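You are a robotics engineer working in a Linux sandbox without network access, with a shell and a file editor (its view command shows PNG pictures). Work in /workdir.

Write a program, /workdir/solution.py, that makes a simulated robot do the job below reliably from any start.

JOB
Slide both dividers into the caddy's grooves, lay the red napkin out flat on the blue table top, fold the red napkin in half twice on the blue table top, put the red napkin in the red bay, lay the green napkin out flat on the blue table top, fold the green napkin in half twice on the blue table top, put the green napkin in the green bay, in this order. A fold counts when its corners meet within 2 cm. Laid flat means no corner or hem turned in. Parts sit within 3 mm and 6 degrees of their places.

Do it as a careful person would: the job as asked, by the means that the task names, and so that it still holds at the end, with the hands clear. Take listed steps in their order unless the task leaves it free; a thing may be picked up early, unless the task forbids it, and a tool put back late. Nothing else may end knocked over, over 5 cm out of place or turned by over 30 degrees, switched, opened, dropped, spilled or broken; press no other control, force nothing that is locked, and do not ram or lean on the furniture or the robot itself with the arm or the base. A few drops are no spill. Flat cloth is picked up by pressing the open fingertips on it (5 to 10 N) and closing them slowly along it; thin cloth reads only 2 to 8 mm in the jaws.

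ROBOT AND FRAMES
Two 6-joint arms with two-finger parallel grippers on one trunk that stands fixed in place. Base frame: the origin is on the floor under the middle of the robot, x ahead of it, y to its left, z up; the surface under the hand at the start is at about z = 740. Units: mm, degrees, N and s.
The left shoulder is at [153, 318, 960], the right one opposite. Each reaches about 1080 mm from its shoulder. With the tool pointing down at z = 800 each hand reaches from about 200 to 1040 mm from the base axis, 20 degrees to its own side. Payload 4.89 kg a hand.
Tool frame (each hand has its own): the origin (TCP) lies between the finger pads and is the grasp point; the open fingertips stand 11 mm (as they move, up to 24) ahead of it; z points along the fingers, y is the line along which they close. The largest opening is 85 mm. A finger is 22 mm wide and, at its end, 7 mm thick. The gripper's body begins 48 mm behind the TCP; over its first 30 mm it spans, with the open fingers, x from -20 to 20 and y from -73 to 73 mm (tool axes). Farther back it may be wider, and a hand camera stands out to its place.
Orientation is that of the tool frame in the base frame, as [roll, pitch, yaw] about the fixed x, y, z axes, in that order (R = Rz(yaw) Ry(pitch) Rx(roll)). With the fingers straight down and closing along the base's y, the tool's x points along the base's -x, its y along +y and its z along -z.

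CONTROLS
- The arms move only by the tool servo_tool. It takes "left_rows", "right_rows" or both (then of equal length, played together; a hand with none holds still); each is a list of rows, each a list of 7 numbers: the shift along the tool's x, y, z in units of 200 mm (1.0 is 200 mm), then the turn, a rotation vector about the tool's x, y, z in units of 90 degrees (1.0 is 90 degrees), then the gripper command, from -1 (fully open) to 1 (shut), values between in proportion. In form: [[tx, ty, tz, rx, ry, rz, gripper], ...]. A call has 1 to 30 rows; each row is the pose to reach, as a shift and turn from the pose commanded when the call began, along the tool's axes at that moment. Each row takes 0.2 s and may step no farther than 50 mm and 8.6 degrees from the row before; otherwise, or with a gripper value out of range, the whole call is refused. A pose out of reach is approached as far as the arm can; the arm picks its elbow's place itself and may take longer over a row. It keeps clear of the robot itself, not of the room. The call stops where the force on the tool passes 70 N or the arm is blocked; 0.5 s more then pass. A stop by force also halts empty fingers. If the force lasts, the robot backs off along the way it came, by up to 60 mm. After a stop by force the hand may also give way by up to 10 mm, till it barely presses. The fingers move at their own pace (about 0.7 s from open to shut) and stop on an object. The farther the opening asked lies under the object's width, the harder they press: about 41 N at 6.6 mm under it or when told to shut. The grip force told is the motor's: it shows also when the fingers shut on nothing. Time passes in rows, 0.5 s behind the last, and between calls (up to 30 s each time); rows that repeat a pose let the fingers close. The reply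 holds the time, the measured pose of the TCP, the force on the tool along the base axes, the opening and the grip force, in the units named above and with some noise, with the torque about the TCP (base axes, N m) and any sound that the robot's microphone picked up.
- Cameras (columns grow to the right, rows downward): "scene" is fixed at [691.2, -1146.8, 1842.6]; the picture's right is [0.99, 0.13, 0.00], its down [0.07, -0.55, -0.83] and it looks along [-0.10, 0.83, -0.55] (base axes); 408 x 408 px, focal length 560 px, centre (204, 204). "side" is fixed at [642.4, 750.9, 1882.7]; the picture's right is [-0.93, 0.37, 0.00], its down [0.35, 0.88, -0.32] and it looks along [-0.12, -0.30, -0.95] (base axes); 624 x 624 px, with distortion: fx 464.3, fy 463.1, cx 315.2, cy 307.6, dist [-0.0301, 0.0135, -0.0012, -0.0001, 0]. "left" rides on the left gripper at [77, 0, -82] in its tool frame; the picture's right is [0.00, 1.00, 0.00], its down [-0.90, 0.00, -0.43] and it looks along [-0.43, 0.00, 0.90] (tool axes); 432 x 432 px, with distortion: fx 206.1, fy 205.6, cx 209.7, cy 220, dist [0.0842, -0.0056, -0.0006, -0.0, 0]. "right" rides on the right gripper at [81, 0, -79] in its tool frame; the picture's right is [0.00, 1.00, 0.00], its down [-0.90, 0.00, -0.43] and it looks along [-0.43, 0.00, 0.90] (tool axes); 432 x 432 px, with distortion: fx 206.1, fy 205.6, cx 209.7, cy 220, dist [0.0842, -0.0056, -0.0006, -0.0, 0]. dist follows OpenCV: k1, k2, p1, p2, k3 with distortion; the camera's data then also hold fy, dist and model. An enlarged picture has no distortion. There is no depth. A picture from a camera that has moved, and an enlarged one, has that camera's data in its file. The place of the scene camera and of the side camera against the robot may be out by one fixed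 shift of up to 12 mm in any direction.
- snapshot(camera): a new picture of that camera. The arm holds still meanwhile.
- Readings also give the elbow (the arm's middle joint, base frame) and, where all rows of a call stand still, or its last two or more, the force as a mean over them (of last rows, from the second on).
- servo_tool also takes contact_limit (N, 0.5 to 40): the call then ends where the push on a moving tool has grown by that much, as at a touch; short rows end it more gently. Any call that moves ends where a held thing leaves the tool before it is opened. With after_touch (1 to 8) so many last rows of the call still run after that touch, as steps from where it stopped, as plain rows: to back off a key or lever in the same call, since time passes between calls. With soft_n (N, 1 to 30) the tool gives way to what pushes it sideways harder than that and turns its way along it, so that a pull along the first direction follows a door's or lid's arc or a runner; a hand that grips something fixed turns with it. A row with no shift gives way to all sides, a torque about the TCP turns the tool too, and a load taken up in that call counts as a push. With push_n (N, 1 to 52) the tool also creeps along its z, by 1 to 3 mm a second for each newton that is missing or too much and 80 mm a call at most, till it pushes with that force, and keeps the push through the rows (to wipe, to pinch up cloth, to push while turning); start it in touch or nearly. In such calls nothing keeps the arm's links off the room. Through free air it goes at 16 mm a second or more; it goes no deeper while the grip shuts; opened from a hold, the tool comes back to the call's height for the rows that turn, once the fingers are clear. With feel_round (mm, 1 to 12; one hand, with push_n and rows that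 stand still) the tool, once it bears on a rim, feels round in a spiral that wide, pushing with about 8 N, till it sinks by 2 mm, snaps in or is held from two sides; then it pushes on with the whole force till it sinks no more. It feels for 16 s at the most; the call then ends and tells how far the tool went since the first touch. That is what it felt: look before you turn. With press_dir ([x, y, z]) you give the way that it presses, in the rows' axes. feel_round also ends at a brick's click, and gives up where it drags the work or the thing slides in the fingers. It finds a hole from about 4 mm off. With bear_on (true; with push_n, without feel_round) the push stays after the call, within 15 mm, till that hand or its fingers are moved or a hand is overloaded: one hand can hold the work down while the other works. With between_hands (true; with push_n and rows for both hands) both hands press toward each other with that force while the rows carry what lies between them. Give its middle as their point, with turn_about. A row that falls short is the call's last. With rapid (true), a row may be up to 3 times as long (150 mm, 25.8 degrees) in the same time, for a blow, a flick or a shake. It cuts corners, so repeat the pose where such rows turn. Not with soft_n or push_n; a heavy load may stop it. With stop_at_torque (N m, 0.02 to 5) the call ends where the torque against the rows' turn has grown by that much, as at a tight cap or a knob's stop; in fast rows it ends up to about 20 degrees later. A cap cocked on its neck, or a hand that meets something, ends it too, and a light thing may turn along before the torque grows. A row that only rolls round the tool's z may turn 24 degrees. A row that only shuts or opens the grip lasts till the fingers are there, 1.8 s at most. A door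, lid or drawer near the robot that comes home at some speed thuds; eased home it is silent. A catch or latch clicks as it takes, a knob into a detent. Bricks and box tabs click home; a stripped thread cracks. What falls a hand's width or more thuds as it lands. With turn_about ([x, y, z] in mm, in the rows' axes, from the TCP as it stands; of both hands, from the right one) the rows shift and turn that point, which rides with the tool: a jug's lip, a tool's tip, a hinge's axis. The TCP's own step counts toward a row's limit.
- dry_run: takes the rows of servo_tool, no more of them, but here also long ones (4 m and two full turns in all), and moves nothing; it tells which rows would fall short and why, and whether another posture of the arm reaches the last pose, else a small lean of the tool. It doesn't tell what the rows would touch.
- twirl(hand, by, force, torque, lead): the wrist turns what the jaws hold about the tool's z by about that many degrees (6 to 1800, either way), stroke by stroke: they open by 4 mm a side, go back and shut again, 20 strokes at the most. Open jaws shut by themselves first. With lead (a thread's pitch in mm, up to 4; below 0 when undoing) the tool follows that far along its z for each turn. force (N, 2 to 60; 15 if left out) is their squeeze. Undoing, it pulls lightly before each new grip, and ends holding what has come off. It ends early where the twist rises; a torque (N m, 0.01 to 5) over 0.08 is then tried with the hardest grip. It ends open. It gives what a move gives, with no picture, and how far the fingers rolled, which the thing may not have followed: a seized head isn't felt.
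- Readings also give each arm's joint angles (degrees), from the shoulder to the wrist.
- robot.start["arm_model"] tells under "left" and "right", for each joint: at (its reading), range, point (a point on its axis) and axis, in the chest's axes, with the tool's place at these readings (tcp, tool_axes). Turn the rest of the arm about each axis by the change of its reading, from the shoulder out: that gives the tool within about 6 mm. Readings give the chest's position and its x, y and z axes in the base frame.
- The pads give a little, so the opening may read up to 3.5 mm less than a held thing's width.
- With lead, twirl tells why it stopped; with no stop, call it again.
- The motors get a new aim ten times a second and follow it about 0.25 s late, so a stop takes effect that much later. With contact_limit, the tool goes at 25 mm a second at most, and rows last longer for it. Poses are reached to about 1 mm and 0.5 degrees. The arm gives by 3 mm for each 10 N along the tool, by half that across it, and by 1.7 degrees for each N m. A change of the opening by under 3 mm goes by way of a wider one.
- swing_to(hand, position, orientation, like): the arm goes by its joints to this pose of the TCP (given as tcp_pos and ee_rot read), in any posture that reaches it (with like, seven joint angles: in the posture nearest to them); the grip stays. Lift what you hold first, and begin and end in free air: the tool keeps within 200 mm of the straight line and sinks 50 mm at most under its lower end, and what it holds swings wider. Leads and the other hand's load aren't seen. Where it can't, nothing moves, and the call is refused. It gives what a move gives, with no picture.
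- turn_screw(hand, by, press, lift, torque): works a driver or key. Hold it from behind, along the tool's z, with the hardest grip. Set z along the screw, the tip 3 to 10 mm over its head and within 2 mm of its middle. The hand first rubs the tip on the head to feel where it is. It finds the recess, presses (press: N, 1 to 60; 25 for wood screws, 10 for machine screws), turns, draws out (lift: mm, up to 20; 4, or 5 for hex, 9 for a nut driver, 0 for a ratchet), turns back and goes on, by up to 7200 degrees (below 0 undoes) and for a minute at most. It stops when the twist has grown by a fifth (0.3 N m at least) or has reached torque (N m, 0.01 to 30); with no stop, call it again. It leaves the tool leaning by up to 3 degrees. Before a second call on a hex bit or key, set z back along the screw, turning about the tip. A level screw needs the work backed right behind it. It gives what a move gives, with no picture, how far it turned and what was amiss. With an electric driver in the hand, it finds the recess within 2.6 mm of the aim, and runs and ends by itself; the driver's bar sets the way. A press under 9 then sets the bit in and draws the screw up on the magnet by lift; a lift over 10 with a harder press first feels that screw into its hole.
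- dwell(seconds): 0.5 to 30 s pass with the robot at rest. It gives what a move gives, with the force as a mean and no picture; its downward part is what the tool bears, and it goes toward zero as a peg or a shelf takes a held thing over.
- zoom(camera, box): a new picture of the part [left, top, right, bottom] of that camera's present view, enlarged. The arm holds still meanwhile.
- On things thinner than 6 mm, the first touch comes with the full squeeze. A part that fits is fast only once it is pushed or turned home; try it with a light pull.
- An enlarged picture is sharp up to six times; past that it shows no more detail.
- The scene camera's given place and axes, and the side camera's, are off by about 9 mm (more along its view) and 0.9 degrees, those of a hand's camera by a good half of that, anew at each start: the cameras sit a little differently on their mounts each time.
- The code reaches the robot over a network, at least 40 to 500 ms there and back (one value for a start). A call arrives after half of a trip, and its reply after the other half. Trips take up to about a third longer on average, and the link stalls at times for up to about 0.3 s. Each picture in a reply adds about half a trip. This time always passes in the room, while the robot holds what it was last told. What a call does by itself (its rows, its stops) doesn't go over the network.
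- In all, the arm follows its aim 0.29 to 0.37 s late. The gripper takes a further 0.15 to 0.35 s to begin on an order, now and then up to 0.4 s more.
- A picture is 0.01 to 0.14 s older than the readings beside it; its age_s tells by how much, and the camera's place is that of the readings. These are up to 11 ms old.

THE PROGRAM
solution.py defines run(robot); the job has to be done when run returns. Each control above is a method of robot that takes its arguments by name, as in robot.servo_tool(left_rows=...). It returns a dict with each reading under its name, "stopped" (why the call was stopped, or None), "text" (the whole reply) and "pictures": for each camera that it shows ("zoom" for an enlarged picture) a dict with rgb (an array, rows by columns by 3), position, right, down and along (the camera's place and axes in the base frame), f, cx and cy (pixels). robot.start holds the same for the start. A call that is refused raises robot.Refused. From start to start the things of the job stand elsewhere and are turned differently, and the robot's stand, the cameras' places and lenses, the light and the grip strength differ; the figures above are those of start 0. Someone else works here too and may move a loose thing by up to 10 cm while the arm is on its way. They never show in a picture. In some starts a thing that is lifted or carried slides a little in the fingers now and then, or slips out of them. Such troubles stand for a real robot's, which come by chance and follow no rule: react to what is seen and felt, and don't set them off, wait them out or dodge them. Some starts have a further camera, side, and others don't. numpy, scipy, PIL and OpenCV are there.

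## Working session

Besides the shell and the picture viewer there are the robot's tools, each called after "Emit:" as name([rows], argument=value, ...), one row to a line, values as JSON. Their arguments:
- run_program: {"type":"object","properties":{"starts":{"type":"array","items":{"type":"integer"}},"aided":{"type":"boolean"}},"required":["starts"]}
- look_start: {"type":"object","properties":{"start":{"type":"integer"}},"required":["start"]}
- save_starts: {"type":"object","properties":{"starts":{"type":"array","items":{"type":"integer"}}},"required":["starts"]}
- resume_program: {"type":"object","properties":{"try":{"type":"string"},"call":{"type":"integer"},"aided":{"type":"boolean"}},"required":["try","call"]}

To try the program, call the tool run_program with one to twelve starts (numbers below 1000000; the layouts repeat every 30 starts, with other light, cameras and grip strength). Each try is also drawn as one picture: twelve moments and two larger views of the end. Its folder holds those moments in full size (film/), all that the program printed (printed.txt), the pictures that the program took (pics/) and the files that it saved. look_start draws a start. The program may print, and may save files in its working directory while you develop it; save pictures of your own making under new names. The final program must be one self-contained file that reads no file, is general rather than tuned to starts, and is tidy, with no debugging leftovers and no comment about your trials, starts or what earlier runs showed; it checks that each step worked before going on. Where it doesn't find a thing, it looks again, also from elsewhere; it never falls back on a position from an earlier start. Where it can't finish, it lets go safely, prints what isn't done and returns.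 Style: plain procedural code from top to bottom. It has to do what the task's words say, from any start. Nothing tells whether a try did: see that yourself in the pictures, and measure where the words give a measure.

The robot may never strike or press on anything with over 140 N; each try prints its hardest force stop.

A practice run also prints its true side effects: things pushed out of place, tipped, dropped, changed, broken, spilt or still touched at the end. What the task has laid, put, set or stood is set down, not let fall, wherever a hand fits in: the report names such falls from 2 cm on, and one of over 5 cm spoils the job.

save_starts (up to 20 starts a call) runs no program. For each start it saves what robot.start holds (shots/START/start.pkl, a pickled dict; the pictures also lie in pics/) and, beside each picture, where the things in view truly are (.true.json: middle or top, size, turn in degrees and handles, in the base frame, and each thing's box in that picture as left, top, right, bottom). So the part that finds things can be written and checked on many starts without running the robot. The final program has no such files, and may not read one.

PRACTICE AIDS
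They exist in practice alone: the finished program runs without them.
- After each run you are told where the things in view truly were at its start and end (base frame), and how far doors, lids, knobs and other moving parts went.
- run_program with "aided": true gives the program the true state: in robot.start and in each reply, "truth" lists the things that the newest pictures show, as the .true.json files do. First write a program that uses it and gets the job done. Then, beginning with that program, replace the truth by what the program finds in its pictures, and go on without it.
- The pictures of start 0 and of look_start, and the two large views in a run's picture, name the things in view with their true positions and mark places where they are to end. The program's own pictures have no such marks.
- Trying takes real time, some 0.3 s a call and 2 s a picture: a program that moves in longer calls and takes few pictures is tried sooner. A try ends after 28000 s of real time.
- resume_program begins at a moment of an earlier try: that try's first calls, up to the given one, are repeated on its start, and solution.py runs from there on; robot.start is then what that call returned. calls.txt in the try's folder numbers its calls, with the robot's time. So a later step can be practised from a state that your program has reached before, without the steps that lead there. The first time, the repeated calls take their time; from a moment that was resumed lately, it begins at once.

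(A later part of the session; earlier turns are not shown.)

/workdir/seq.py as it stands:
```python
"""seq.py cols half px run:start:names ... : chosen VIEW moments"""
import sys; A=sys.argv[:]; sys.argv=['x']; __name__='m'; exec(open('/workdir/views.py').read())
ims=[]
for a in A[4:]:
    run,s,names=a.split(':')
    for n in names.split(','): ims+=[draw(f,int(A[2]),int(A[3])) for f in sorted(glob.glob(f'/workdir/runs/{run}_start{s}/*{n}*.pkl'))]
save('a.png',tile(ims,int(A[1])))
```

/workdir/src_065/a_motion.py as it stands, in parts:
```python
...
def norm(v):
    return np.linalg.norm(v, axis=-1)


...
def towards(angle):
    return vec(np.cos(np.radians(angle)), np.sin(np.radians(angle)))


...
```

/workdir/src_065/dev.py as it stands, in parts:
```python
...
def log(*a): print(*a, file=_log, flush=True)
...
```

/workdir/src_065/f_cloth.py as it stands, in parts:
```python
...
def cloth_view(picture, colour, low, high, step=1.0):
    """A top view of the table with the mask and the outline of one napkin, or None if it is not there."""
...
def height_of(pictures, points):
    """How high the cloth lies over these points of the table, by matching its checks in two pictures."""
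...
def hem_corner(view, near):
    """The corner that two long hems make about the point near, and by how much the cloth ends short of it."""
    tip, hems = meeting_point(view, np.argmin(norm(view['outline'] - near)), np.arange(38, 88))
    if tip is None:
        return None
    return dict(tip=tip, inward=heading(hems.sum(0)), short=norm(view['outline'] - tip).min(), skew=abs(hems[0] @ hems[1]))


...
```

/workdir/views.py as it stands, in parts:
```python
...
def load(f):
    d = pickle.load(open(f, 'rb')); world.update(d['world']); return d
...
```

```bash
cd /workdir && cat > /tmp/p2.py <<'E'
import re,glob,numpy as np,sys
R=[]
for f in sorted(glob.glob('/workdir/runs/0[56]*_start*/log.txt')):
    run=f.split('/')[3]
    if int(run[:3])<58: continue
    L=open(f,errors='ignore').read().split('\n'); cur={}
    for i,l in enumerate(L):
        if 'VIEW' in l and '_flat' in l:
            try: c=np.array(eval(L[i+1].strip())[0])
            except Exception: continue
            m=c[:,:2].mean(0); order=[int(np.argmax((c[:,:2]-m)@d)) for d in ((-1,1),(-1,-1),(1,-1),(1,1))]
            cur={}
        st=re.match(r'STATE \d+ (strip|packet|bay|clamped|in|shoved) (\[\[.*\]\]) ([\d.]+) ([\d.]+)',l)
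        if st:
            c=np.array(eval(st[2]))[order]; d=c[:3,:2]-c[3,:2]
            if st[1]=='packet': cur['p']=d
            if st[1]=='bay' and 'b' not in cur and 'p' in cur:
                cur['b']=np.c_[d[:,1],-d[:,0]]
                if abs(cur['b']).max()<40: R.append((cur['p'],cur['b'])); print(run,cur['p'].tolist(),cur['b'].tolist(),(cur['b']-cur['p']).tolist(), c[3].tolist())
R=np.array(R); np.set_printoptions(precision=1,suppress=True)
print('packet',R[:,0].mean(0).tolist(),R[:,0].std(0).tolist()); print('bay',R[:,1].mean(0),R[:,1].std(0)); print('diff',(R[:,1]-R[:,0]).mean(0),(R[:,1]-R[:,0]).std(0))
E
python3 /tmp/p2.py
```

```text
058_start66 [[-1, 12], [-6, 8], [-7, 3]] [[-2, 5], [-8, -2], [-13, -7]] [[-1, -7], [-2, -10], [-6, -10]] [386, 126, 747]
061_start84 [[1, 0], [1, -3], [1, 0]] [[0, 0], [-3, -2], [-4, -2]] [[-1, 0], [-4, 1], [-5, -2]] [386, 125, 747]
061_start85 [[-3, -1], [-8, -8], [-4, 0]] [[6, 4], [3, -2], [3, 2]] [[9, 5], [11, 6], [7, 2]] [646, 120, 746]
061_start86 [[1, -1], [1, -6], [1, -4]] [[6, 6], [4, 0], [2, 2]] [[5, 7], [3, 6], [1, 6]] [389, 118, 746]
061_start87 [[6, -3], [-7, -5], [-7, -3]] [[10, 5], [-5, 3], [-4, 3]] [[4, 8], [2, 8], [3, 6]] [644, 114, 746]
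061_start88 [[1, 0], [-3, 2], [-5, 1]] [[-1, -4], [-9, 0], [-11, 0]] [[-2, -4], [-6, -2], [-6, -1]] [394, 124, 747]
061_start88 [[-9, 2], [-1, -1], [-10, 1]] [[-6, 2], [-2, 0], [-13, -2]] [[3, 0], [-1, 1], [-3, -3]] [637, 126, 747]
061_start90 [[6, 1], [2, 1], [2, 0]] [[-1, -3], [-4, -4], [-6, -6]] [[-7, -4], [-6, -5], [-8, -6]] [378, 118, 747]
061_start91 [[2, -1], [7, -3], [0, -4]] [[2, -6], [3, -5], [-7, -6]] [[0, -5], [-4, -2], [-7, -2]] [388, 124, 751]
061_start95 [[2, 1], [4, -5], [1, -8]] [[-1, -2], [0, -18], [-4, -20]] [[-3, -3], [-4, -13], [-5, -12]] [374, 120, 747]
062_start96 [[-5, 0], [1, -7], [1, -2]] [[9, 10], [10, 2], [8, 7]] [[14, 10], [9, 9], [7, 9]] [653, 109, 747]
065_start120 [[3, 0], [-5, -5], [-8, -2]] [[15, 10], [2, 10], [-2, 12]] [[12, 10], [7, 15], [6, 14]] [401, 114, 747]
065_start121 [[-6, 2], [2, 4], [-9, 1]] [[-6, -1], [-2, -5], [-16, -7]] [[0, -3], [-4, -9], [-7, -8]] [386, 121, 756]
065_start121 [[5, -1], [-8, -4], [-7, 0]] [[1, -3], [-16, -7], [-14, -6]] [[-4, -2], [-8, -3], [-7, -6]] [635, 124, 747]
065_start122 [[-1, 0], [2, -2], [0, 1]] [[-3, -3], [-4, -6], [-7, -5]] [[-2, -3], [-6, -4], [-7, -6]] [392, 123, 747]
065_start122 [[3, 2], [4, -4], [3, -1]] [[0, 0], [0, -8], [-4, -6]] [[-3, -2], [-4, -4], [-7, -5]] [641, 123, 747]
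065_start123 [[2, 2], [5, -3], [6, -3]] [[3, -3], [3, -9], [1, -8]] [[1, -5], [-2, -6], [-5, -5]] [389, 111, 747]
065_start123 [[-9, -5], [-5, -9], [-13, -7]] [[-8, -3], [-7, -8], [-17, -7]] [[1, 2], [-2, 1], [-4, 0]] [640, 123, 747]
065_start125 [[-2, 1], [2, -2], [-7, -2]] [[-1, -2], [1, -10], [-10, -9]] [[1, -3], [-1, -8], [-3, -7]] [380, 123, 747]
065_start126 [[0, 0], [5, 0], [5, 3]] [[-1, -2], [1, 0], [-2, 2]] [[-1, -2], [-4, 0], [-7, -1]] [392, 111, 747]
065_start126 [[0, -7], [0, -3], [-6, -10]] [[0, -8], [-2, -14], [-10, -19]] [[0, -1], [-2, -11], [-4, -9]] [628, 118, 747]
065_start127 [[-2, 2], [8, -4], [7, -2]] [[-1, -3], [1, -7], [-1, -5]] [[1, -5], [-7, -3], [-8, -3]] [384, 112, 747]
065_start128 [[-3, -1], [2, -1], [-2, 0]] [[-2, -4], [1, -5], [-6, -8]] [[1, -3], [-1, -4], [-4, -8]] [389, 116, 753]
065_start128 [[1, -3], [-3, -16], [-6, -7]] [[-1, -8], [-5, -21], [-12, -18]] [[-2, -5], [-2, -5], [-6, -11]] [627, 125, 751]
065_start129 [[-2, -1], [-2, 1], [-9, 0]] [[-2, -7], [-4, -6], [-15, -4]] [[0, -6], [-2, -7], [-6, -4]] [391, 125, 748]
065_start130 [[1, 4], [1, 4], [2, 5]] [[-2, -3], [-5, 0], [-6, 1]] [[-3, -7], [-6, -4], [-8, -4]] [395, 121, 747]
065_start130 [[1, -4], [1, -3], [-2, -4]] [[-1, -4], [-5, -4], [-10, -7]] [[-2, 0], [-6, -1], [-8, -3]] [641, 123, 747]
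065_start131 [[-1, 2], [0, 2], [1, 3]] [[-3, 0], [-5, 1], [-6, 2]] [[-2, -2], [-5, -1], [-7, -1]] [394, 120, 747]
065_start131 [[3, -4], [-4, 0], [-3, 3]] [[-1, -6], [-10, -4], [-11, -3]] [[-4, -2], [-6, -4], [-8, -6]] [637, 127, 747]
packet [[-0.20689655172413793, -0.034482758620689655], [-0.13793103448275862, -2.4827586206896552], [-2.586206896551724, -1.3103448275862069]] [[3.6988284291001037, 3.306031672884658], [4.240397980110654, 4.515266743983375], [5.116014352378768, 3.5243336203175817]]
bay [[ 0.3 -1.1]
 [-2.3 -4.5]
 [-6.8 -4.3]] [[4.8 4.7]
 [5.1 6.2]
 [6.  7. ]]
diff [[ 0.5 -1.1]
 [-2.2 -2. ]
 [-4.2 -3. ]] [[4.5 4.7]
 [4.6 6.2]
 [4.5 5.8]]
```

```bash
cd /workdir && cat off.py; cat > /tmp/h.py <<'E'
import sys; sys.argv=['x']; __name__='m'; exec(open('/workdir/views.py').read())
rows=[]
for f in sorted(glob.glob('/workdir/runs/0[56]*_start*/*_side.pkl')):
    if int(f.split('/')[3][:3])<58: continue
    n=int(f.split('/')[-1][:2]); g=glob.glob(f.rsplit('/',1)[0]+'/%02d_corner.pkl'%(n-1))
    if not g: continue
    d2=load(f); d1=load(g[0])
    if not d1['truth'] or not d1['box']: continue
    v=cloth_view(d1['picture'],d1['colour'],*d1['box']); mid=(d1['box'][0]+d1['box'][1])/2
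    c=np.array(d1['truth'][0],float); t=c[np.argmin(norm(c[:,:2]-mid))]
    k=hem_corner(v,d1['picture']['position'][:2])
    if not k: continue
    pics=d1['picture'],d2['picture']; inw=towards(k['inward'])
    near=v['outline'][norm(v['outline']-k['tip'])<k['short']+15]; end=near[np.argmin(near@inw)]
    out=[]
    for r,ins in ((6,2),(8,3),(10,5)):
        pts=np.mgrid[-r:r+1,-r:r+1].reshape(2,-1).T; pts=pts[norm(pts)<=r]+end+ins*inw
        out.append(height_of(pics,pts))
    along, inside = np.mgrid[0:24, 3:12].reshape(2, -1, 1)
    hh=np.mean([height_of(pics, k['tip'] + (along + 1.6 * k['short']) * towards(k['inward'] + turn) + inside * towards(k['inward'] - turn)) for turn in (-45, 45)])
    rows.append((t[2]-740,k['short'],(t[:2]-k['tip'])@inw,hh,*out)); 
for r in sorted(rows): print('z %2d short %4.1f tipin %4.1f hem %4.1f | %4.1f %4.1f %4.1f'%r)
E
python3 /tmp/h.py
```

```text
import glob, json, sys, cv2, numpy as np
for f in sorted(glob.glob('/workdir/src/[a-z]_*.py')): exec(open(f).read())
def loadpic(f):
    j = json.load(open(f[:-4] + '.json')); j['rgb'] = cv2.imread(f)[..., ::-1].copy(); return camera_data(j)
def zooms(run): return sorted(glob.glob(f'/workdir/runs/{run}/pics/*zoom.png'), key=lambda f: int(f.split('/')[-1].split('_')[0]))
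def save(name, im): cv2.imwrite('/workdir/v/' + name, np.clip(im, 0, 255).astype(np.uint8)[..., ::-1] if im.ndim == 3 else np.clip(im, 0, 255).astype(np.uint8))
def tile(ims, cols):
    h, w = max(i.shape[0] for i in ims), max(i.shape[1] for i in ims); out = np.zeros((h * ((len(ims) + cols - 1) // cols), w * cols, 3))
    for k, i in enumerate(ims): out[k // cols * h:, k % cols * w:][:i.shape[0], :i.shape[1]] = i if i.ndim == 3 else i[..., None]
    return out
np.set_printoptions(precision=2, suppress=True, linewidth=170)
z  0 short 16.2 tipin 23.9 hem  6.8 |  1.5  2.5  2.5
z  1 short  6.6 tipin  4.6 hem  5.5 |  4.0  6.0  8.5
z  1 short  7.4 tipin  5.5 hem  4.8 |  0.0  2.0  4.0
z  1 short  7.7 tipin  8.0 hem  3.2 |  6.5  6.5  7.0
z  1 short  7.7 tipin  8.1 hem  3.0 |  1.0  2.0  2.0
z  1 short  8.1 tipin  7.6 hem  7.5 |  4.5  8.0  8.0
z  1 short  8.3 tipin  7.0 hem  4.5 |  0.0  2.0  4.0
z  1 short  8.9 tipin  8.3 hem  5.8 |  9.0  8.5  7.5
z  1 short  9.0 tipin 12.3 hem  3.2 |  7.5  6.0  5.5
z  1 short  9.0 tipin 11.6 hem  1.8 |  5.5  5.0  5.0
z  1 short  9.1 tipin 13.7 hem  2.5 |  4.5  4.5  4.5
z  1 short  9.6 tipin 13.3 hem  2.2 |  7.0  6.0  5.5
z  1 short  9.7 tipin 10.4 hem  4.0 |  5.0  5.5  5.5
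z  1 short 10.3 tipin 15.6 hem  3.0 |  5.5  5.0  4.5
z  1 short 10.5 tipin 10.1 hem  5.2 |  4.5  5.0  5.5
z  1 short 11.9 tipin 16.9 hem  2.2 |  4.0  4.0  4.0
z  1 short 12.6 tipin  9.0 hem  4.5 |  5.0  7.0  8.0
z  1 short 12.9 tipin 12.5 hem  5.5 |  5.0  5.0  5.5
z  1 short 15.6 tipin 24.7 hem  3.0 | 10.5  6.5  6.0
z  1 short 16.1 tipin 24.0 hem  2.8 |  9.5  6.5  6.5
z  1 short 17.9 tipin 21.5 hem  6.8 |  8.5  7.0  7.0
z  1 short 18.6 tipin 17.0 hem  4.0 |  3.5  4.0  4.0
z  1 short 18.9 tipin 17.8 hem  4.5 |  3.5  4.0  3.5
z  1 short 20.6 tipin 39.5 hem  3.8 |  7.0  7.0  7.0
z  1 short 20.6 tipin 34.0 hem  6.0 |  7.0  5.5  4.5
z  1 short 21.3 tipin 40.3 hem  3.8 |  7.5  7.5  7.0
z  1 short 24.5 tipin 24.2 hem  3.8 |  5.5  8.5  8.5
z  1 short 25.8 tipin 44.7 hem  5.2 |  1.0  3.5  3.5
z  1 short 45.1 tipin 84.3 hem 11.5 | 19.5 19.5 19.5
z  4 short  9.3 tipin  4.5 hem 10.0 |  3.0  3.0  3.0
z  5 short  8.2 tipin  8.2 hem  3.8 |  3.0  3.5  3.5
z  5 short  9.9 tipin 26.6 hem  4.5 |  6.5  7.0  7.5
z  5 short 17.8 tipin 34.5 hem  6.5 |  4.5  5.0  5.0
z  6 short 25.3 tipin 36.6 hem  4.8 | 11.0 10.0  9.5
z  7 short 14.8 tipin 15.2 hem  8.2 | 13.0 12.5 12.5
z  7 short 22.0 tipin 25.2 hem 16.2 | 13.0 13.5 14.0
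z  8 short  7.3 tipin  8.0 hem  0.8 |  4.5  2.0  2.0
z  8 short  7.7 tipin  7.5 hem  1.8 |  6.5  2.5  2.0
z  8 short 10.4 tipin 12.4 hem  2.5 |  1.5  1.5  1.5
z  8 short 26.8 tipin 47.8 hem  0.5 |  5.5  4.0  3.0
z  9 short 10.0 tipin  8.7 hem  9.8 | 11.0 11.5 12.0
z  9 short 10.6 tipin 13.8 hem  1.0 |  3.0  2.5  2.0
z  9 short 12.6 tipin 13.7 hem  2.2 |  2.5  2.5  2.5
z  9 short 20.3 tipin 19.6 hem  1.2 |  9.5  9.0  8.0
z 10 short  8.8 tipin 10.4 hem  2.0 |  1.5  2.0  2.0
z 10 short 11.0 tipin 11.4 hem  5.2 |  9.5  9.5  9.0
z 10 short 12.4 tipin 14.9 hem  2.8 |  5.5  3.0  2.5
z 10 short 12.6 tipin 17.8 hem  1.8 |  6.5  6.0  5.0
z 10 short 15.8 tipin 24.3 hem  2.8 |  8.0  7.5  6.0
z 11 short 13.6 tipin 18.9 hem  0.2 |  3.0  2.0  1.5
z 12 short  7.6 tipin  7.2 hem  0.5 |  2.0  2.0  1.5
z 12 short  8.0 tipin  8.3 hem  0.5 |  3.5  2.0  1.5
z 12 short 11.9 tipin 10.7 hem  8.5 | 12.5 12.5 12.5
z 12 short 12.9 tipin 16.5 hem  4.0 |  5.0  4.0  3.0
z 12 short 13.3 tipin 18.8 hem  0.2 |  4.5  4.0  3.0
z 13 short 16.3 tipin 23.1 hem  3.0 |  6.5  6.0  5.0
z 13 short 18.2 tipin 17.5 hem  1.8 | 12.0 11.0  9.0
z 13 short 18.8 tipin 29.1 hem  1.8 | 12.5 10.5  9.0
z 13 short 19.8 tipin 27.6 hem  0.8 |  6.5  5.0  4.5
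z 14 short  7.3 tipin  6.4 hem  7.0 | 12.5 10.5  9.0
z 14 short  7.6 tipin  8.1 hem  1.8 |  5.0  4.0  3.0
z 14 short  8.3 tipin  9.1 hem  4.0 |  7.0  7.5  6.0
z 14 short  8.5 tipin  6.5 hem  6.2 | 11.0 11.0  9.5
z 14 short 10.8 tipin  9.9 hem  6.2 |  6.0  4.5  4.0
z 14 short 11.6 tipin 10.4 hem  2.2 |  8.5  6.5  4.0
z 14 short 15.1 tipin 19.8 hem  2.8 |  1.5  2.0  2.5
z 14 short 22.7 tipin 40.1 hem  0.8 |  3.0  3.0  3.0
z 14 short 23.6 tipin 19.2 hem  4.8 |  2.5  3.0  2.5
z 16 short 14.4 tipin 15.7 hem  2.2 |  6.5  5.0  4.5
z 17 short  9.6 tipin  7.7 hem  6.0 | 14.5 13.0 11.5
z 17 short 10.4 tipin 10.7 hem  5.2 | 16.0 14.0 12.0
z 17 short 16.6 tipin 22.8 hem  1.2 |  3.0  4.0  3.5
z 18 short  8.0 tipin  8.3 hem  3.2 | 13.5 11.0 10.0
z 18 short  8.1 tipin  8.6 hem  2.8 |  7.5  6.5  5.0
z 18 short 10.3 tipin 10.0 hem  5.2 | 15.5 13.5 11.5
z 18 short 22.0 tipin 28.0 hem  0.5 |  2.5  1.5  0.5
z 19 short 11.5 tipin  9.3 hem 11.2 | 19.5 19.5 19.5
z 19 short 21.2 tipin 30.4 hem  4.0 |  1.0  1.5  2.0
z 19 short 22.4 tipin 35.0 hem  1.8 |  3.5  3.5  3.5
z 19 short 22.6 tipin 34.3 hem  1.8 |  3.0  3.0  3.5
z 20 short 22.1 tipin 31.0 hem  1.2 |  4.0  2.5  3.0
z 20 short 22.7 tipin 31.1 hem  2.5 |  5.5  2.5  2.5
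z 22 short 10.9 tipin  9.8 hem 10.0 | 19.0 17.0 16.0
z 22 short 13.1 tipin 12.1 hem  3.2 |  9.0  6.0  4.5
z 25 short 21.8 tipin 21.2 hem  1.2 |  4.5  2.5  2.0
z 32 short 35.2 tipin 38.9 hem  1.2 |  7.5  5.5  3.5
```

```bash
cd /workdir && cat > /tmp/h2.py <<'E'
import sys; sys.argv=['x']; __name__='m'; exec(open('/workdir/views.py').read())
rows=[]
for f in sorted(glob.glob('/workdir/runs/0[56]*_start*/*_flat.pkl')):
    if int(f.split('/')[3][:3])<58: continue
    n=int(f.split('/')[-1][:2]); D=load(f)
    if not D['truth'] or not D['box']: continue
    W=cloth_view(D['picture'],D['colour'],*D['box'])
    if W['area']<0.95: continue
    C=np.array(D['truth'][0],float); seen=set()
    for m in range(n-1,0,-1):
        g=glob.glob(f.rsplit('/',1)[0]+'/%02d_*.pkl'%m)[0]
        if '_side' in g: continue
        if '_corner' not in g: break
        d1=load(g)
        if not d1['truth'] or not d1['box']: continue
        c=np.array(d1['truth'][0],float); i=np.argmin(norm(c[:,:2]-d1['picture']['position'][:2]))
        if i in seen: continue
        seen.add(i)
        if norm(c[i]-C[i])>2: continue
        v=cloth_view(d1['picture'],d1['colour'],*d1['box'])
        k=hem_corner(v,d1['picture']['position'][:2]); K=k and hem_corner(W,k['tip'])
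        if not K: continue
        inw=towards(k['inward'])
        s1=((v['outline']-k['tip'])@inw).min(); s2=((W['outline']-K['tip'])@inw).min(); s3=((W['outline']-k['tip'])@inw).min()
        cam=D['picture']['position']; tan=(k['tip']-cam[:2])@-inw/(cam[2]-741)
        near=v['outline'][norm(v['outline']-k['tip'])<k['short']+15]; end=near[np.argmin(near@inw)]
        pts=np.mgrid[-7:8,-7:8].reshape(2,-1).T; pts=pts[norm(pts)<=7]+end+3*inw
        rows.append((c[i,2]-741,k['short'],(c[i,:2]-k['tip'])@inw,s1,s2,s3,tan,(s1-s2)/tan,(s1-s3)/tan,height_of((d1['picture'],D['picture']),pts)))
for r in sorted(rows): print('z %2d short %4.1f tipin %4.1f | %4.1f %4.1f %4.1f tan %.2f | h %4.1f %4.1f | patch %4.1f'%r)
E
python3 /tmp/h2.py
```

```text
z  0 short  0.3 tipin -0.8 |  0.0  0.2  0.4 tan 0.44 | h -0.5 -1.0 | patch  0.0
z  0 short  0.4 tipin -1.5 | -1.6 -1.8 -1.4 tan 0.45 | h  0.6 -0.2 | patch  0.0
z  0 short  0.4 tipin -0.3 |  0.4  0.7  1.2 tan 0.42 | h -0.6 -1.8 | patch  0.0
z  0 short  0.4 tipin -1.4 | -0.4 -0.6 -0.7 tan 0.44 | h  0.6  0.8 | patch  1.0
z  0 short  0.5 tipin -0.7 |  0.0  0.2  0.3 tan 0.44 | h -0.4 -0.7 | patch  0.5
z  0 short  0.5 tipin -0.6 | -0.5  1.1  0.4 tan 0.44 | h -3.6 -2.0 | patch  0.0
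z  0 short  0.5 tipin -0.1 |  0.1  4.2  1.2 tan 0.68 | h -6.0 -1.7 | patch  0.5
z  0 short  0.5 tipin -2.3 | -2.0 -3.4 -1.8 tan 0.42 | h  3.3 -0.6 | patch  0.0
z  0 short  0.6 tipin  5.3 | -0.7 -6.6 -4.6 tan 0.70 | h  8.5  5.6 | patch  7.0
z  0 short  0.6 tipin  1.4 |  0.6  1.5  1.2 tan 0.44 | h -2.1 -1.4 | patch  1.5
z  0 short  0.7 tipin -1.5 | -0.8  2.9  0.6 tan 0.72 | h -5.1 -1.9 | patch  1.5
z  0 short  0.8 tipin -2.6 | -0.8 -0.2 -1.2 tan 0.72 | h -0.8  0.6 | patch  3.5
z  0 short  0.9 tipin -2.0 | -1.3 -1.2 -0.5 tan 0.44 | h -0.2 -1.7 | patch  0.0
z  0 short  1.0 tipin -3.9 | -3.8 -2.6 -3.5 tan 0.43 | h -2.8 -0.8 | patch  1.0
z  0 short  1.0 tipin  1.1 |  0.8  1.4  1.5 tan 0.72 | h -0.9 -1.0 | patch  1.0
z  0 short  1.0 tipin -0.4 |  0.1  1.4 -0.1 tan 0.74 | h -1.8  0.4 | patch  3.0
z  0 short  1.0 tipin -3.8 | -3.6  4.2 -3.8 tan 0.74 | h -10.7  0.2 | patch  1.5
z  0 short  1.0 tipin -3.9 | -3.5 -2.5 -2.6 tan 0.42 | h -2.6 -2.2 | patch  0.0
z  0 short  1.1 tipin  0.6 |  1.1  2.4  1.6 tan 0.50 | h -2.6 -1.1 | patch  0.5
z  0 short  1.1 tipin -0.6 |  0.5  0.6  0.9 tan 0.44 | h -0.2 -0.9 | patch  0.0
z  0 short  1.3 tipin  1.1 |  1.3  0.9  2.0 tan 0.47 | h  0.7 -1.6 | patch  0.5
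z  0 short  1.3 tipin -1.1 |  0.0  4.2  0.6 tan 0.73 | h -5.7 -0.8 | patch  1.0
z  0 short  1.3 tipin  0.9 |  0.4 -1.2  0.6 tan 0.73 | h  2.2 -0.3 | patch  0.5
z  0 short  1.3 tipin -0.7 |  0.7 -1.1  0.9 tan 0.46 | h  4.0 -0.3 | patch  0.0
z  0 short  1.3 tipin  0.1 |  1.1  9.1  2.2 tan 0.70 | h -11.4 -1.5 | patch  0.5
z  0 short  1.4 tipin  1.2 |  0.9  2.4  2.0 tan 0.75 | h -2.0 -1.5 | patch  1.0
z  0 short  1.4 tipin -2.6 | -2.4 -1.7 -2.5 tan 0.44 | h -1.5  0.4 | patch  1.5
z  0 short  1.4 tipin -1.7 | -1.1  2.1 -0.5 tan 0.65 | h -5.0 -0.9 | patch  1.5
z  0 short  1.5 tipin -0.3 |  1.2  3.4  2.6 tan 0.42 | h -5.3 -3.4 | patch  0.0
z  0 short  1.6 tipin  0.2 | -0.1  0.7  0.5 tan 0.45 | h -1.6 -1.2 | patch  1.0
z  0 short  1.7 tipin  1.6 |  1.7  6.9  1.4 tan 0.74 | h -7.1  0.3 | patch  1.5
z  0 short  1.7 tipin  2.0 |  1.7  1.3  2.1 tan 0.43 | h  1.0 -0.9 | patch  0.5
z  0 short  1.8 tipin -2.4 | -2.0  1.7 -1.9 tan 0.43 | h -8.6 -0.2 | patch  1.0
z  0 short  1.8 tipin  1.3 |  1.8  0.6  1.7 tan 0.43 | h  2.8  0.4 | patch  0.5
z  0 short  2.0 tipin  1.5 |  1.1  5.6  0.9 tan 0.72 | h -6.3  0.3 | patch  2.0
z  0 short  2.1 tipin -0.4 |  0.1 -0.1  0.6 tan 0.45 | h  0.5 -1.0 | patch  0.0
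z  0 short  2.2 tipin  0.0 |  1.2  2.5  2.1 tan 0.42 | h -3.1 -2.1 | patch  0.0
z  0 short  2.2 tipin -3.6 | -3.0  5.6 -2.4 tan 0.71 | h -12.1 -0.9 | patch  1.0
z  0 short  2.3 tipin  2.7 |  2.3  3.9  2.3 tan 0.72 | h -2.2  0.0 | patch  3.0
z  0 short  2.3 tipin  0.6 |  1.6  1.9  1.4 tan 0.42 | h -0.7  0.4 | patch  0.0
z  0 short  2.4 tipin  1.9 |  2.3  1.3  2.8 tan 0.73 | h  1.4 -0.7 | patch  2.0
z  0 short  2.4 tipin -1.2 | -0.1  5.0  0.2 tan 0.74 | h -6.9 -0.4 | patch  2.0
z  0 short  2.5 tipin -6.0 | -5.3 -3.9 -4.5 tan 0.44 | h -3.1 -1.8 | patch  0.5
z  0 short  2.7 tipin  1.5 |  1.4  6.7  2.0 tan 0.69 | h -7.7 -0.9 | patch  3.0
z  0 short  2.7 tipin  0.6 |  0.9  4.9  1.4 tan 0.69 | h -5.7 -0.7 | patch  1.0
z  0 short  2.7 tipin  2.1 |  2.6  4.3  4.3 tan 0.71 | h -2.4 -2.5 | patch  0.5
z  0 short  2.7 tipin -6.5 | -5.8 -4.1 -12.5 tan 0.67 | h -2.6 10.1 | patch 14.0
z  0 short  2.8 tipin -4.7 | -5.1 -3.6 -4.2 tan 0.40 | h -3.9 -2.3 | patch  0.0
z  0 short  2.9 tipin  2.5 |  2.9  4.2  3.4 tan 0.45 | h -2.8 -1.0 | patch  0.0
z  0 short  3.1 tipin -5.7 | -4.0 -1.6 -3.3 tan 0.67 | h -3.6 -1.0 | patch  0.5
z  0 short  3.2 tipin  4.2 |  3.1  3.2  3.9 tan 0.44 | h -0.2 -1.6 | patch  2.5
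z  0 short  3.3 tipin  2.1 |  2.1  1.5  2.4 tan 0.45 | h  1.4 -0.7 | patch  1.5
z  0 short  3.4 tipin -0.1 |  1.2  7.5  1.7 tan 0.44 | h -14.2 -1.1 | patch  1.0
z  0 short  3.5 tipin  1.9 |  3.0  5.5  3.1 tan 0.73 | h -3.4 -0.1 | patch  3.5
z  0 short  3.6 tipin  3.3 |  3.6  5.9  4.1 tan 0.45 | h -5.1 -1.2 | patch  2.5
z  0 short  3.7 tipin  1.3 |  1.3  3.3  2.1 tan 0.73 | h -2.7 -1.1 | patch  4.0
z  0 short  3.7 tipin  2.5 |  3.1  7.0  3.9 tan 0.73 | h -5.3 -1.1 | patch  1.5
z  0 short  3.9 tipin  1.2 |  2.7 10.3  3.2 tan 0.71 | h -10.7 -0.6 | patch  2.0
z  0 short  4.0 tipin  1.9 |  1.5  4.6  1.3 tan 0.72 | h -4.3  0.2 | patch  2.0
z  0 short  4.1 tipin -8.8 | -8.3 -18.7 -7.0 tan 0.68 | h 15.3 -1.8 | patch  2.0
z  0 short  4.1 tipin  2.1 |  3.3  3.9  4.1 tan 0.69 | h -0.9 -1.1 | patch  0.5
z  0 short  4.2 tipin  3.6 |  3.2  8.4  2.3 tan 0.72 | h -7.2  1.3 | patch  3.0
z  0 short  4.3 tipin  5.4 |  4.2  3.6 -0.2 tan 0.69 | h  0.9  6.5 | patch  6.5
z  0 short  4.4 tipin  3.7 |  4.1  3.0  3.9 tan 0.49 | h  2.2  0.5 | patch  2.5
z  0 short  4.7 tipin  3.7 |  4.1  6.6  4.8 tan 0.75 | h -3.3 -0.8 | patch  7.5
z  0 short  4.8 tipin  4.4 |  4.8  3.4  5.1 tan 0.44 | h  3.1 -0.7 | patch  0.0
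z  0 short  4.9 tipin -11.0 | -11.8 -6.0 -11.9 tan 0.67 | h -8.6  0.2 | patch  1.5
z  0 short  5.0 tipin -2.3 | -2.2  3.3 -1.5 tan 0.43 | h -12.8 -1.7 | patch  0.5
z  0 short  5.0 tipin  4.5 |  5.0  5.9  4.7 tan 0.49 | h -1.8  0.7 | patch  3.0
z  0 short  6.0 tipin  5.4 |  6.0  4.5  4.9 tan 0.69 | h  2.1  1.6 | patch  7.5
z  0 short  6.0 tipin -0.4 |  0.2  4.2  0.1 tan 0.73 | h -5.4  0.2 | patch  3.5
z  0 short  6.7 tipin  6.0 |  6.2 10.8  6.3 tan 0.46 | h -10.1 -0.2 | patch  6.0
z  0 short  8.7 tipin  7.5 |  7.3  5.5  8.7 tan 0.86 | h  2.1 -1.6 | patch  5.0
z  0 short 13.2 tipin 26.4 | 12.2 13.0 11.2 tan 0.46 | h -1.8  2.1 | patch  2.5
z  1 short  0.5 tipin -0.3 |  0.5  2.5  0.6 tan 0.72 | h -2.8 -0.1 | patch  1.5
z  1 short  0.7 tipin -2.5 | -1.3  1.0 -1.6 tan 0.42 | h -5.4  0.6 | patch  2.0
z  1 short  1.6 tipin  1.6 |  1.5  7.6  0.8 tan 0.70 | h -8.7  1.0 | patch  2.5
z  1 short  2.1 tipin  1.0 |  1.1  1.1  2.0 tan 0.46 | h -0.1 -1.8 | patch  0.0
z  1 short  3.2 tipin  1.4 |  2.2  6.2  3.5 tan 0.71 | h -5.7 -1.8 | patch 19.5
z  1 short  3.2 tipin  2.2 |  2.1  5.1  2.5 tan 0.73 | h -4.2 -0.6 | patch  1.0
z  1 short  3.3 tipin  2.1 |  2.0  5.5  2.2 tan 0.68 | h -5.2 -0.4 | patch  2.5
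z  1 short  5.1 tipin -2.8 | -2.8  9.7 -3.4 tan 0.71 | h -17.6  0.8 | patch  2.0
z  1 short  6.8 tipin  3.1 |  3.7  4.2  3.3 tan 0.47 | h -0.9  0.9 | patch  0.5
z  2 short  0.3 tipin -2.8 | -1.3  0.6 -1.9 tan 0.70 | h -2.7  0.9 | patch  1.5
z  2 short  0.5 tipin -1.2 | -0.2 -0.1 -0.6 tan 0.71 | h -0.1  0.6 | patch  2.0
z  2 short  2.2 tipin -2.0 | -2.3  0.2 -2.7 tan 0.44 | h -5.6  1.0 | patch  3.0
z  2 short  3.0 tipin -5.7 | -5.1 -5.9 -5.6 tan 0.66 | h  1.2  0.8 | patch  2.5
z  2 short  3.2 tipin  0.4 |  2.2 -0.1  1.5 tan 0.40 | h  5.7  1.8 | patch  2.5
z  2 short  3.7 tipin -5.8 | -5.4 -9.6 -6.1 tan 0.67 | h  6.4  1.1 | patch  2.5
z  2 short  3.9 tipin  3.9 |  3.8  6.3  2.7 tan 0.72 | h -3.4  1.6 | patch  2.0
z  2 short  4.3 tipin  1.3 |  2.7  4.2  1.4 tan 0.74 | h -2.0  1.8 | patch  5.5
z  2 short  5.0 tipin  7.0 |  4.3 11.2  3.9 tan 0.68 | h -10.0  0.7 | patch  3.0
z  2 short  6.3 tipin  5.3 |  6.0  5.8  5.6 tan 0.46 | h  0.4  0.8 | patch  1.5
z  2 short 16.9 tipin 33.6 | 13.8 21.9 13.6 tan 0.67 | h -12.1  0.3 | patch  3.5
z  3 short  0.4 tipin -1.4 | -1.4 -1.8 -3.5 tan 0.71 | h  0.5  2.9 | patch  3.5
z  3 short  0.7 tipin  0.2 |  0.4 -2.8 -0.9 tan 0.75 | h  4.4  1.8 | patch  3.0
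z  3 short  0.9 tipin  0.4 |  0.3  3.6 -1.2 tan 0.67 | h -4.8  2.2 | patch  3.5
z  3 short  1.2 tipin -1.1 | -1.3 -0.6 -2.2 tan 0.46 | h -1.6  2.0 | patch  1.0
z  3 short  1.4 tipin  0.6 |  1.1  1.7 -1.3 tan 0.71 | h -0.8  3.4 | patch  3.0
z  3 short  2.0 tipin  0.4 | -0.2  0.4 -1.0 tan 0.45 | h -1.3  1.7 | patch  2.0
z  3 short  2.0 tipin  1.0 |  1.9  1.5 -0.2 tan 0.74 | h  0.5  2.9 | patch  5.0
z  3 short  3.1 tipin  3.4 |  3.0  5.0  0.9 tan 0.75 | h -2.8  2.8 | patch  2.0
z  3 short  3.5 tipin  3.7 |  3.5  5.2  1.6 tan 0.75 | h -2.2  2.5 | patch  2.5
z  3 short  3.6 tipin -5.8 | -4.6  0.3 -5.8 tan 0.48 | h -10.3  2.5 | patch  5.0
z  3 short  4.2 tipin -10.7 | -9.0  3.7 -10.6 tan 0.62 | h -20.3  2.7 | patch  3.5
z  3 short  4.5 tipin  2.7 |  4.0  4.4  2.9 tan 0.49 | h -0.8  2.3 | patch  5.0
z  4 short  0.4 tipin -0.6 | -0.0 -2.9 -1.4 tan 0.75 | h  3.7  1.8 | patch  4.0
z  4 short  0.5 tipin  0.9 |  0.5 -3.2 -1.5 tan 0.43 | h  8.5  4.6 | patch  3.5
z  4 short  0.6 tipin -1.7 | -1.5  0.8 -3.7 tan 0.71 | h -3.2  3.1 | patch  3.5
z  4 short  0.8 tipin -2.2 | -0.8 -1.5 -2.8 tan 0.68 | h  1.0  2.9 | patch  3.0
z  4 short  1.4 tipin -3.4 | -2.6 -4.4 -3.9 tan 0.72 | h  2.5  1.7 | patch  5.0
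z  4 short  2.7 tipin -8.2 | -7.5 -2.4 -7.8 tan 0.70 | h -7.2  0.5 | patch  5.0
z  4 short  3.7 tipin  1.8 |  3.1  0.6  1.1 tan 0.73 | h  3.5  2.7 | patch  3.0
z  5 short  0.4 tipin -1.7 | -1.0 -4.0 -2.7 tan 0.44 | h  6.8  3.9 | patch  4.0
z  5 short  0.5 tipin  0.2 | -0.2 -0.0 -2.5 tan 0.71 | h -0.2  3.2 | patch  3.5
z  5 short  0.5 tipin -0.9 |  0.1 -2.1 -1.6 tan 0.70 | h  3.2  2.5 | patch  3.0
z  5 short  2.2 tipin  0.3 |  0.2  0.4 -2.3 tan 0.68 | h -0.3  3.7 | patch  5.5
z  5 short  8.2 tipin  8.3 |  7.6  5.1  4.6 tan 0.80 | h  3.2  3.8 | patch  6.5
z  6 short  0.4 tipin -0.7 | -0.3 -1.6 -2.3 tan 0.47 | h  2.8  4.4 | patch  3.5
z  6 short  1.1 tipin  0.2 |  0.5  0.1 -1.8 tan 0.42 | h  1.1  5.6 | patch  6.0
z  6 short  1.2 tipin -2.4 | -1.3 -3.3 -3.4 tan 0.44 | h  4.6  4.8 | patch  4.0
z  6 short  4.7 tipin  2.8 |  4.6  0.5  2.6 tan 0.45 | h  9.1  4.5 | patch  4.0
z  6 short  4.8 tipin  6.0 |  4.8  1.1  2.6 tan 0.48 | h  7.7  4.6 | patch  4.5
z  6 short  5.0 tipin  4.7 |  4.7  5.8  1.3 tan 0.75 | h -1.4  4.5 | patch  3.5
z  7 short  0.8 tipin -2.0 | -0.9 -3.9 -5.2 tan 0.69 | h  4.5  6.3 | patch  8.5
z  7 short  1.3 tipin  0.4 |  1.0 -0.4 -1.9 tan 0.76 | h  1.9  3.8 | patch  6.5
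z  7 short  2.4 tipin  0.6 |  0.9 -0.3 -2.5 tan 0.72 | h  1.7  4.7 | patch  4.0
z  7 short  4.8 tipin  0.6 |  0.8  6.5 -1.9 tan 0.65 | h -8.9  4.2 | patch  4.5
z  7 short  6.3 tipin  5.5 |  6.1  2.9  3.5 tan 0.45 | h  7.0  5.9 | patch  4.5
z  8 short  1.4 tipin  1.0 |  1.1 -2.9 -2.3 tan 0.49 | h  8.4  7.1 | patch  7.0
z  8 short  1.9 tipin -0.6 |  1.8  0.2 -1.5 tan 0.48 | h  3.3  6.9 | patch  6.0
z  8 short  3.9 tipin  4.1 |  3.8  0.9  0.3 tan 0.42 | h  6.8  8.3 | patch  8.5
z  8 short  3.9 tipin  3.6 |  3.8  1.1  0.9 tan 0.42 | h  6.4  7.0 | patch  4.0
z  8 short  4.3 tipin  4.1 |  4.1 -0.8  0.7 tan 0.70 | h  7.0  4.9 | patch  5.0
z  8 short  9.3 tipin  4.8 |  4.4  7.9  1.5 tan 0.71 | h -4.9  4.1 | patch  6.0
z  9 short  1.9 tipin -0.8 |  0.0 -3.0 -4.2 tan 0.43 | h  7.1  9.9 | patch  6.5
z  9 short  2.9 tipin -3.1 | -2.8 -1.2 -6.2 tan 0.42 | h -3.9  8.3 | patch  6.5
z  9 short  6.2 tipin  5.5 |  6.1  1.5  2.2 tan 0.43 | h 10.6  9.1 | patch  4.0
z 10 short  4.6 tipin  3.9 |  4.2 -1.7 -0.4 tan 0.74 | h  8.1  6.2 | patch  3.5
z 11 short  0.4 tipin -3.0 | -2.3 -4.9 -6.3 tan 0.43 | h  6.0  9.2 | patch  9.5
z 11 short  4.6 tipin  4.5 |  4.4  0.8 -0.5 tan 0.49 | h  7.3 10.0 | patch  9.5
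z 11 short  4.8 tipin  5.2 |  4.6 -2.3 -1.9 tan 0.74 | h  9.4  8.8 | patch  7.0
z 11 short  5.0 tipin  4.9 |  5.0 -1.7 -1.5 tan 0.62 | h 10.7 10.4 | patch  5.0
z 11 short  6.6 tipin  6.4 |  6.6 -0.1 -0.7 tan 0.76 | h  8.8  9.6 | patch  6.0
z 12 short  4.2 tipin  3.4 |  4.1 -1.1 -0.6 tan 0.45 | h 11.6 10.5 | patch  9.0
z 12 short  6.2 tipin  5.3 |  6.2  2.3  0.7 tan 0.44 | h  8.7 12.4 | patch  7.0
z 13 short  4.7 tipin  3.9 |  4.6 -0.5 -0.9 tan 0.42 | h 12.4 13.1 | patch  7.0
z 15 short  1.6 tipin  0.6 |  0.9 -1.4 -6.1 tan 0.45 | h  5.0 15.5 | patch 10.0
z 17 short  4.8 tipin 11.4 |  3.7  0.8 -0.6 tan 0.68 | h  4.2  6.4 | patch 15.0
```

```bash
cd /workdir && python3 seq.py 7 215 270 065:124:02_,03_,04_,05_,06_,07_,08_,09_,10_,11_,12_,13_,17_,18_ 065:125:20_,21_,22_,24_,25_,26_,27_,28_,29_,30_,31_,32_ 065:127:32_,33_,34_,35_,36_,37_,39_,40_,41_
```

```text
(no output)
```

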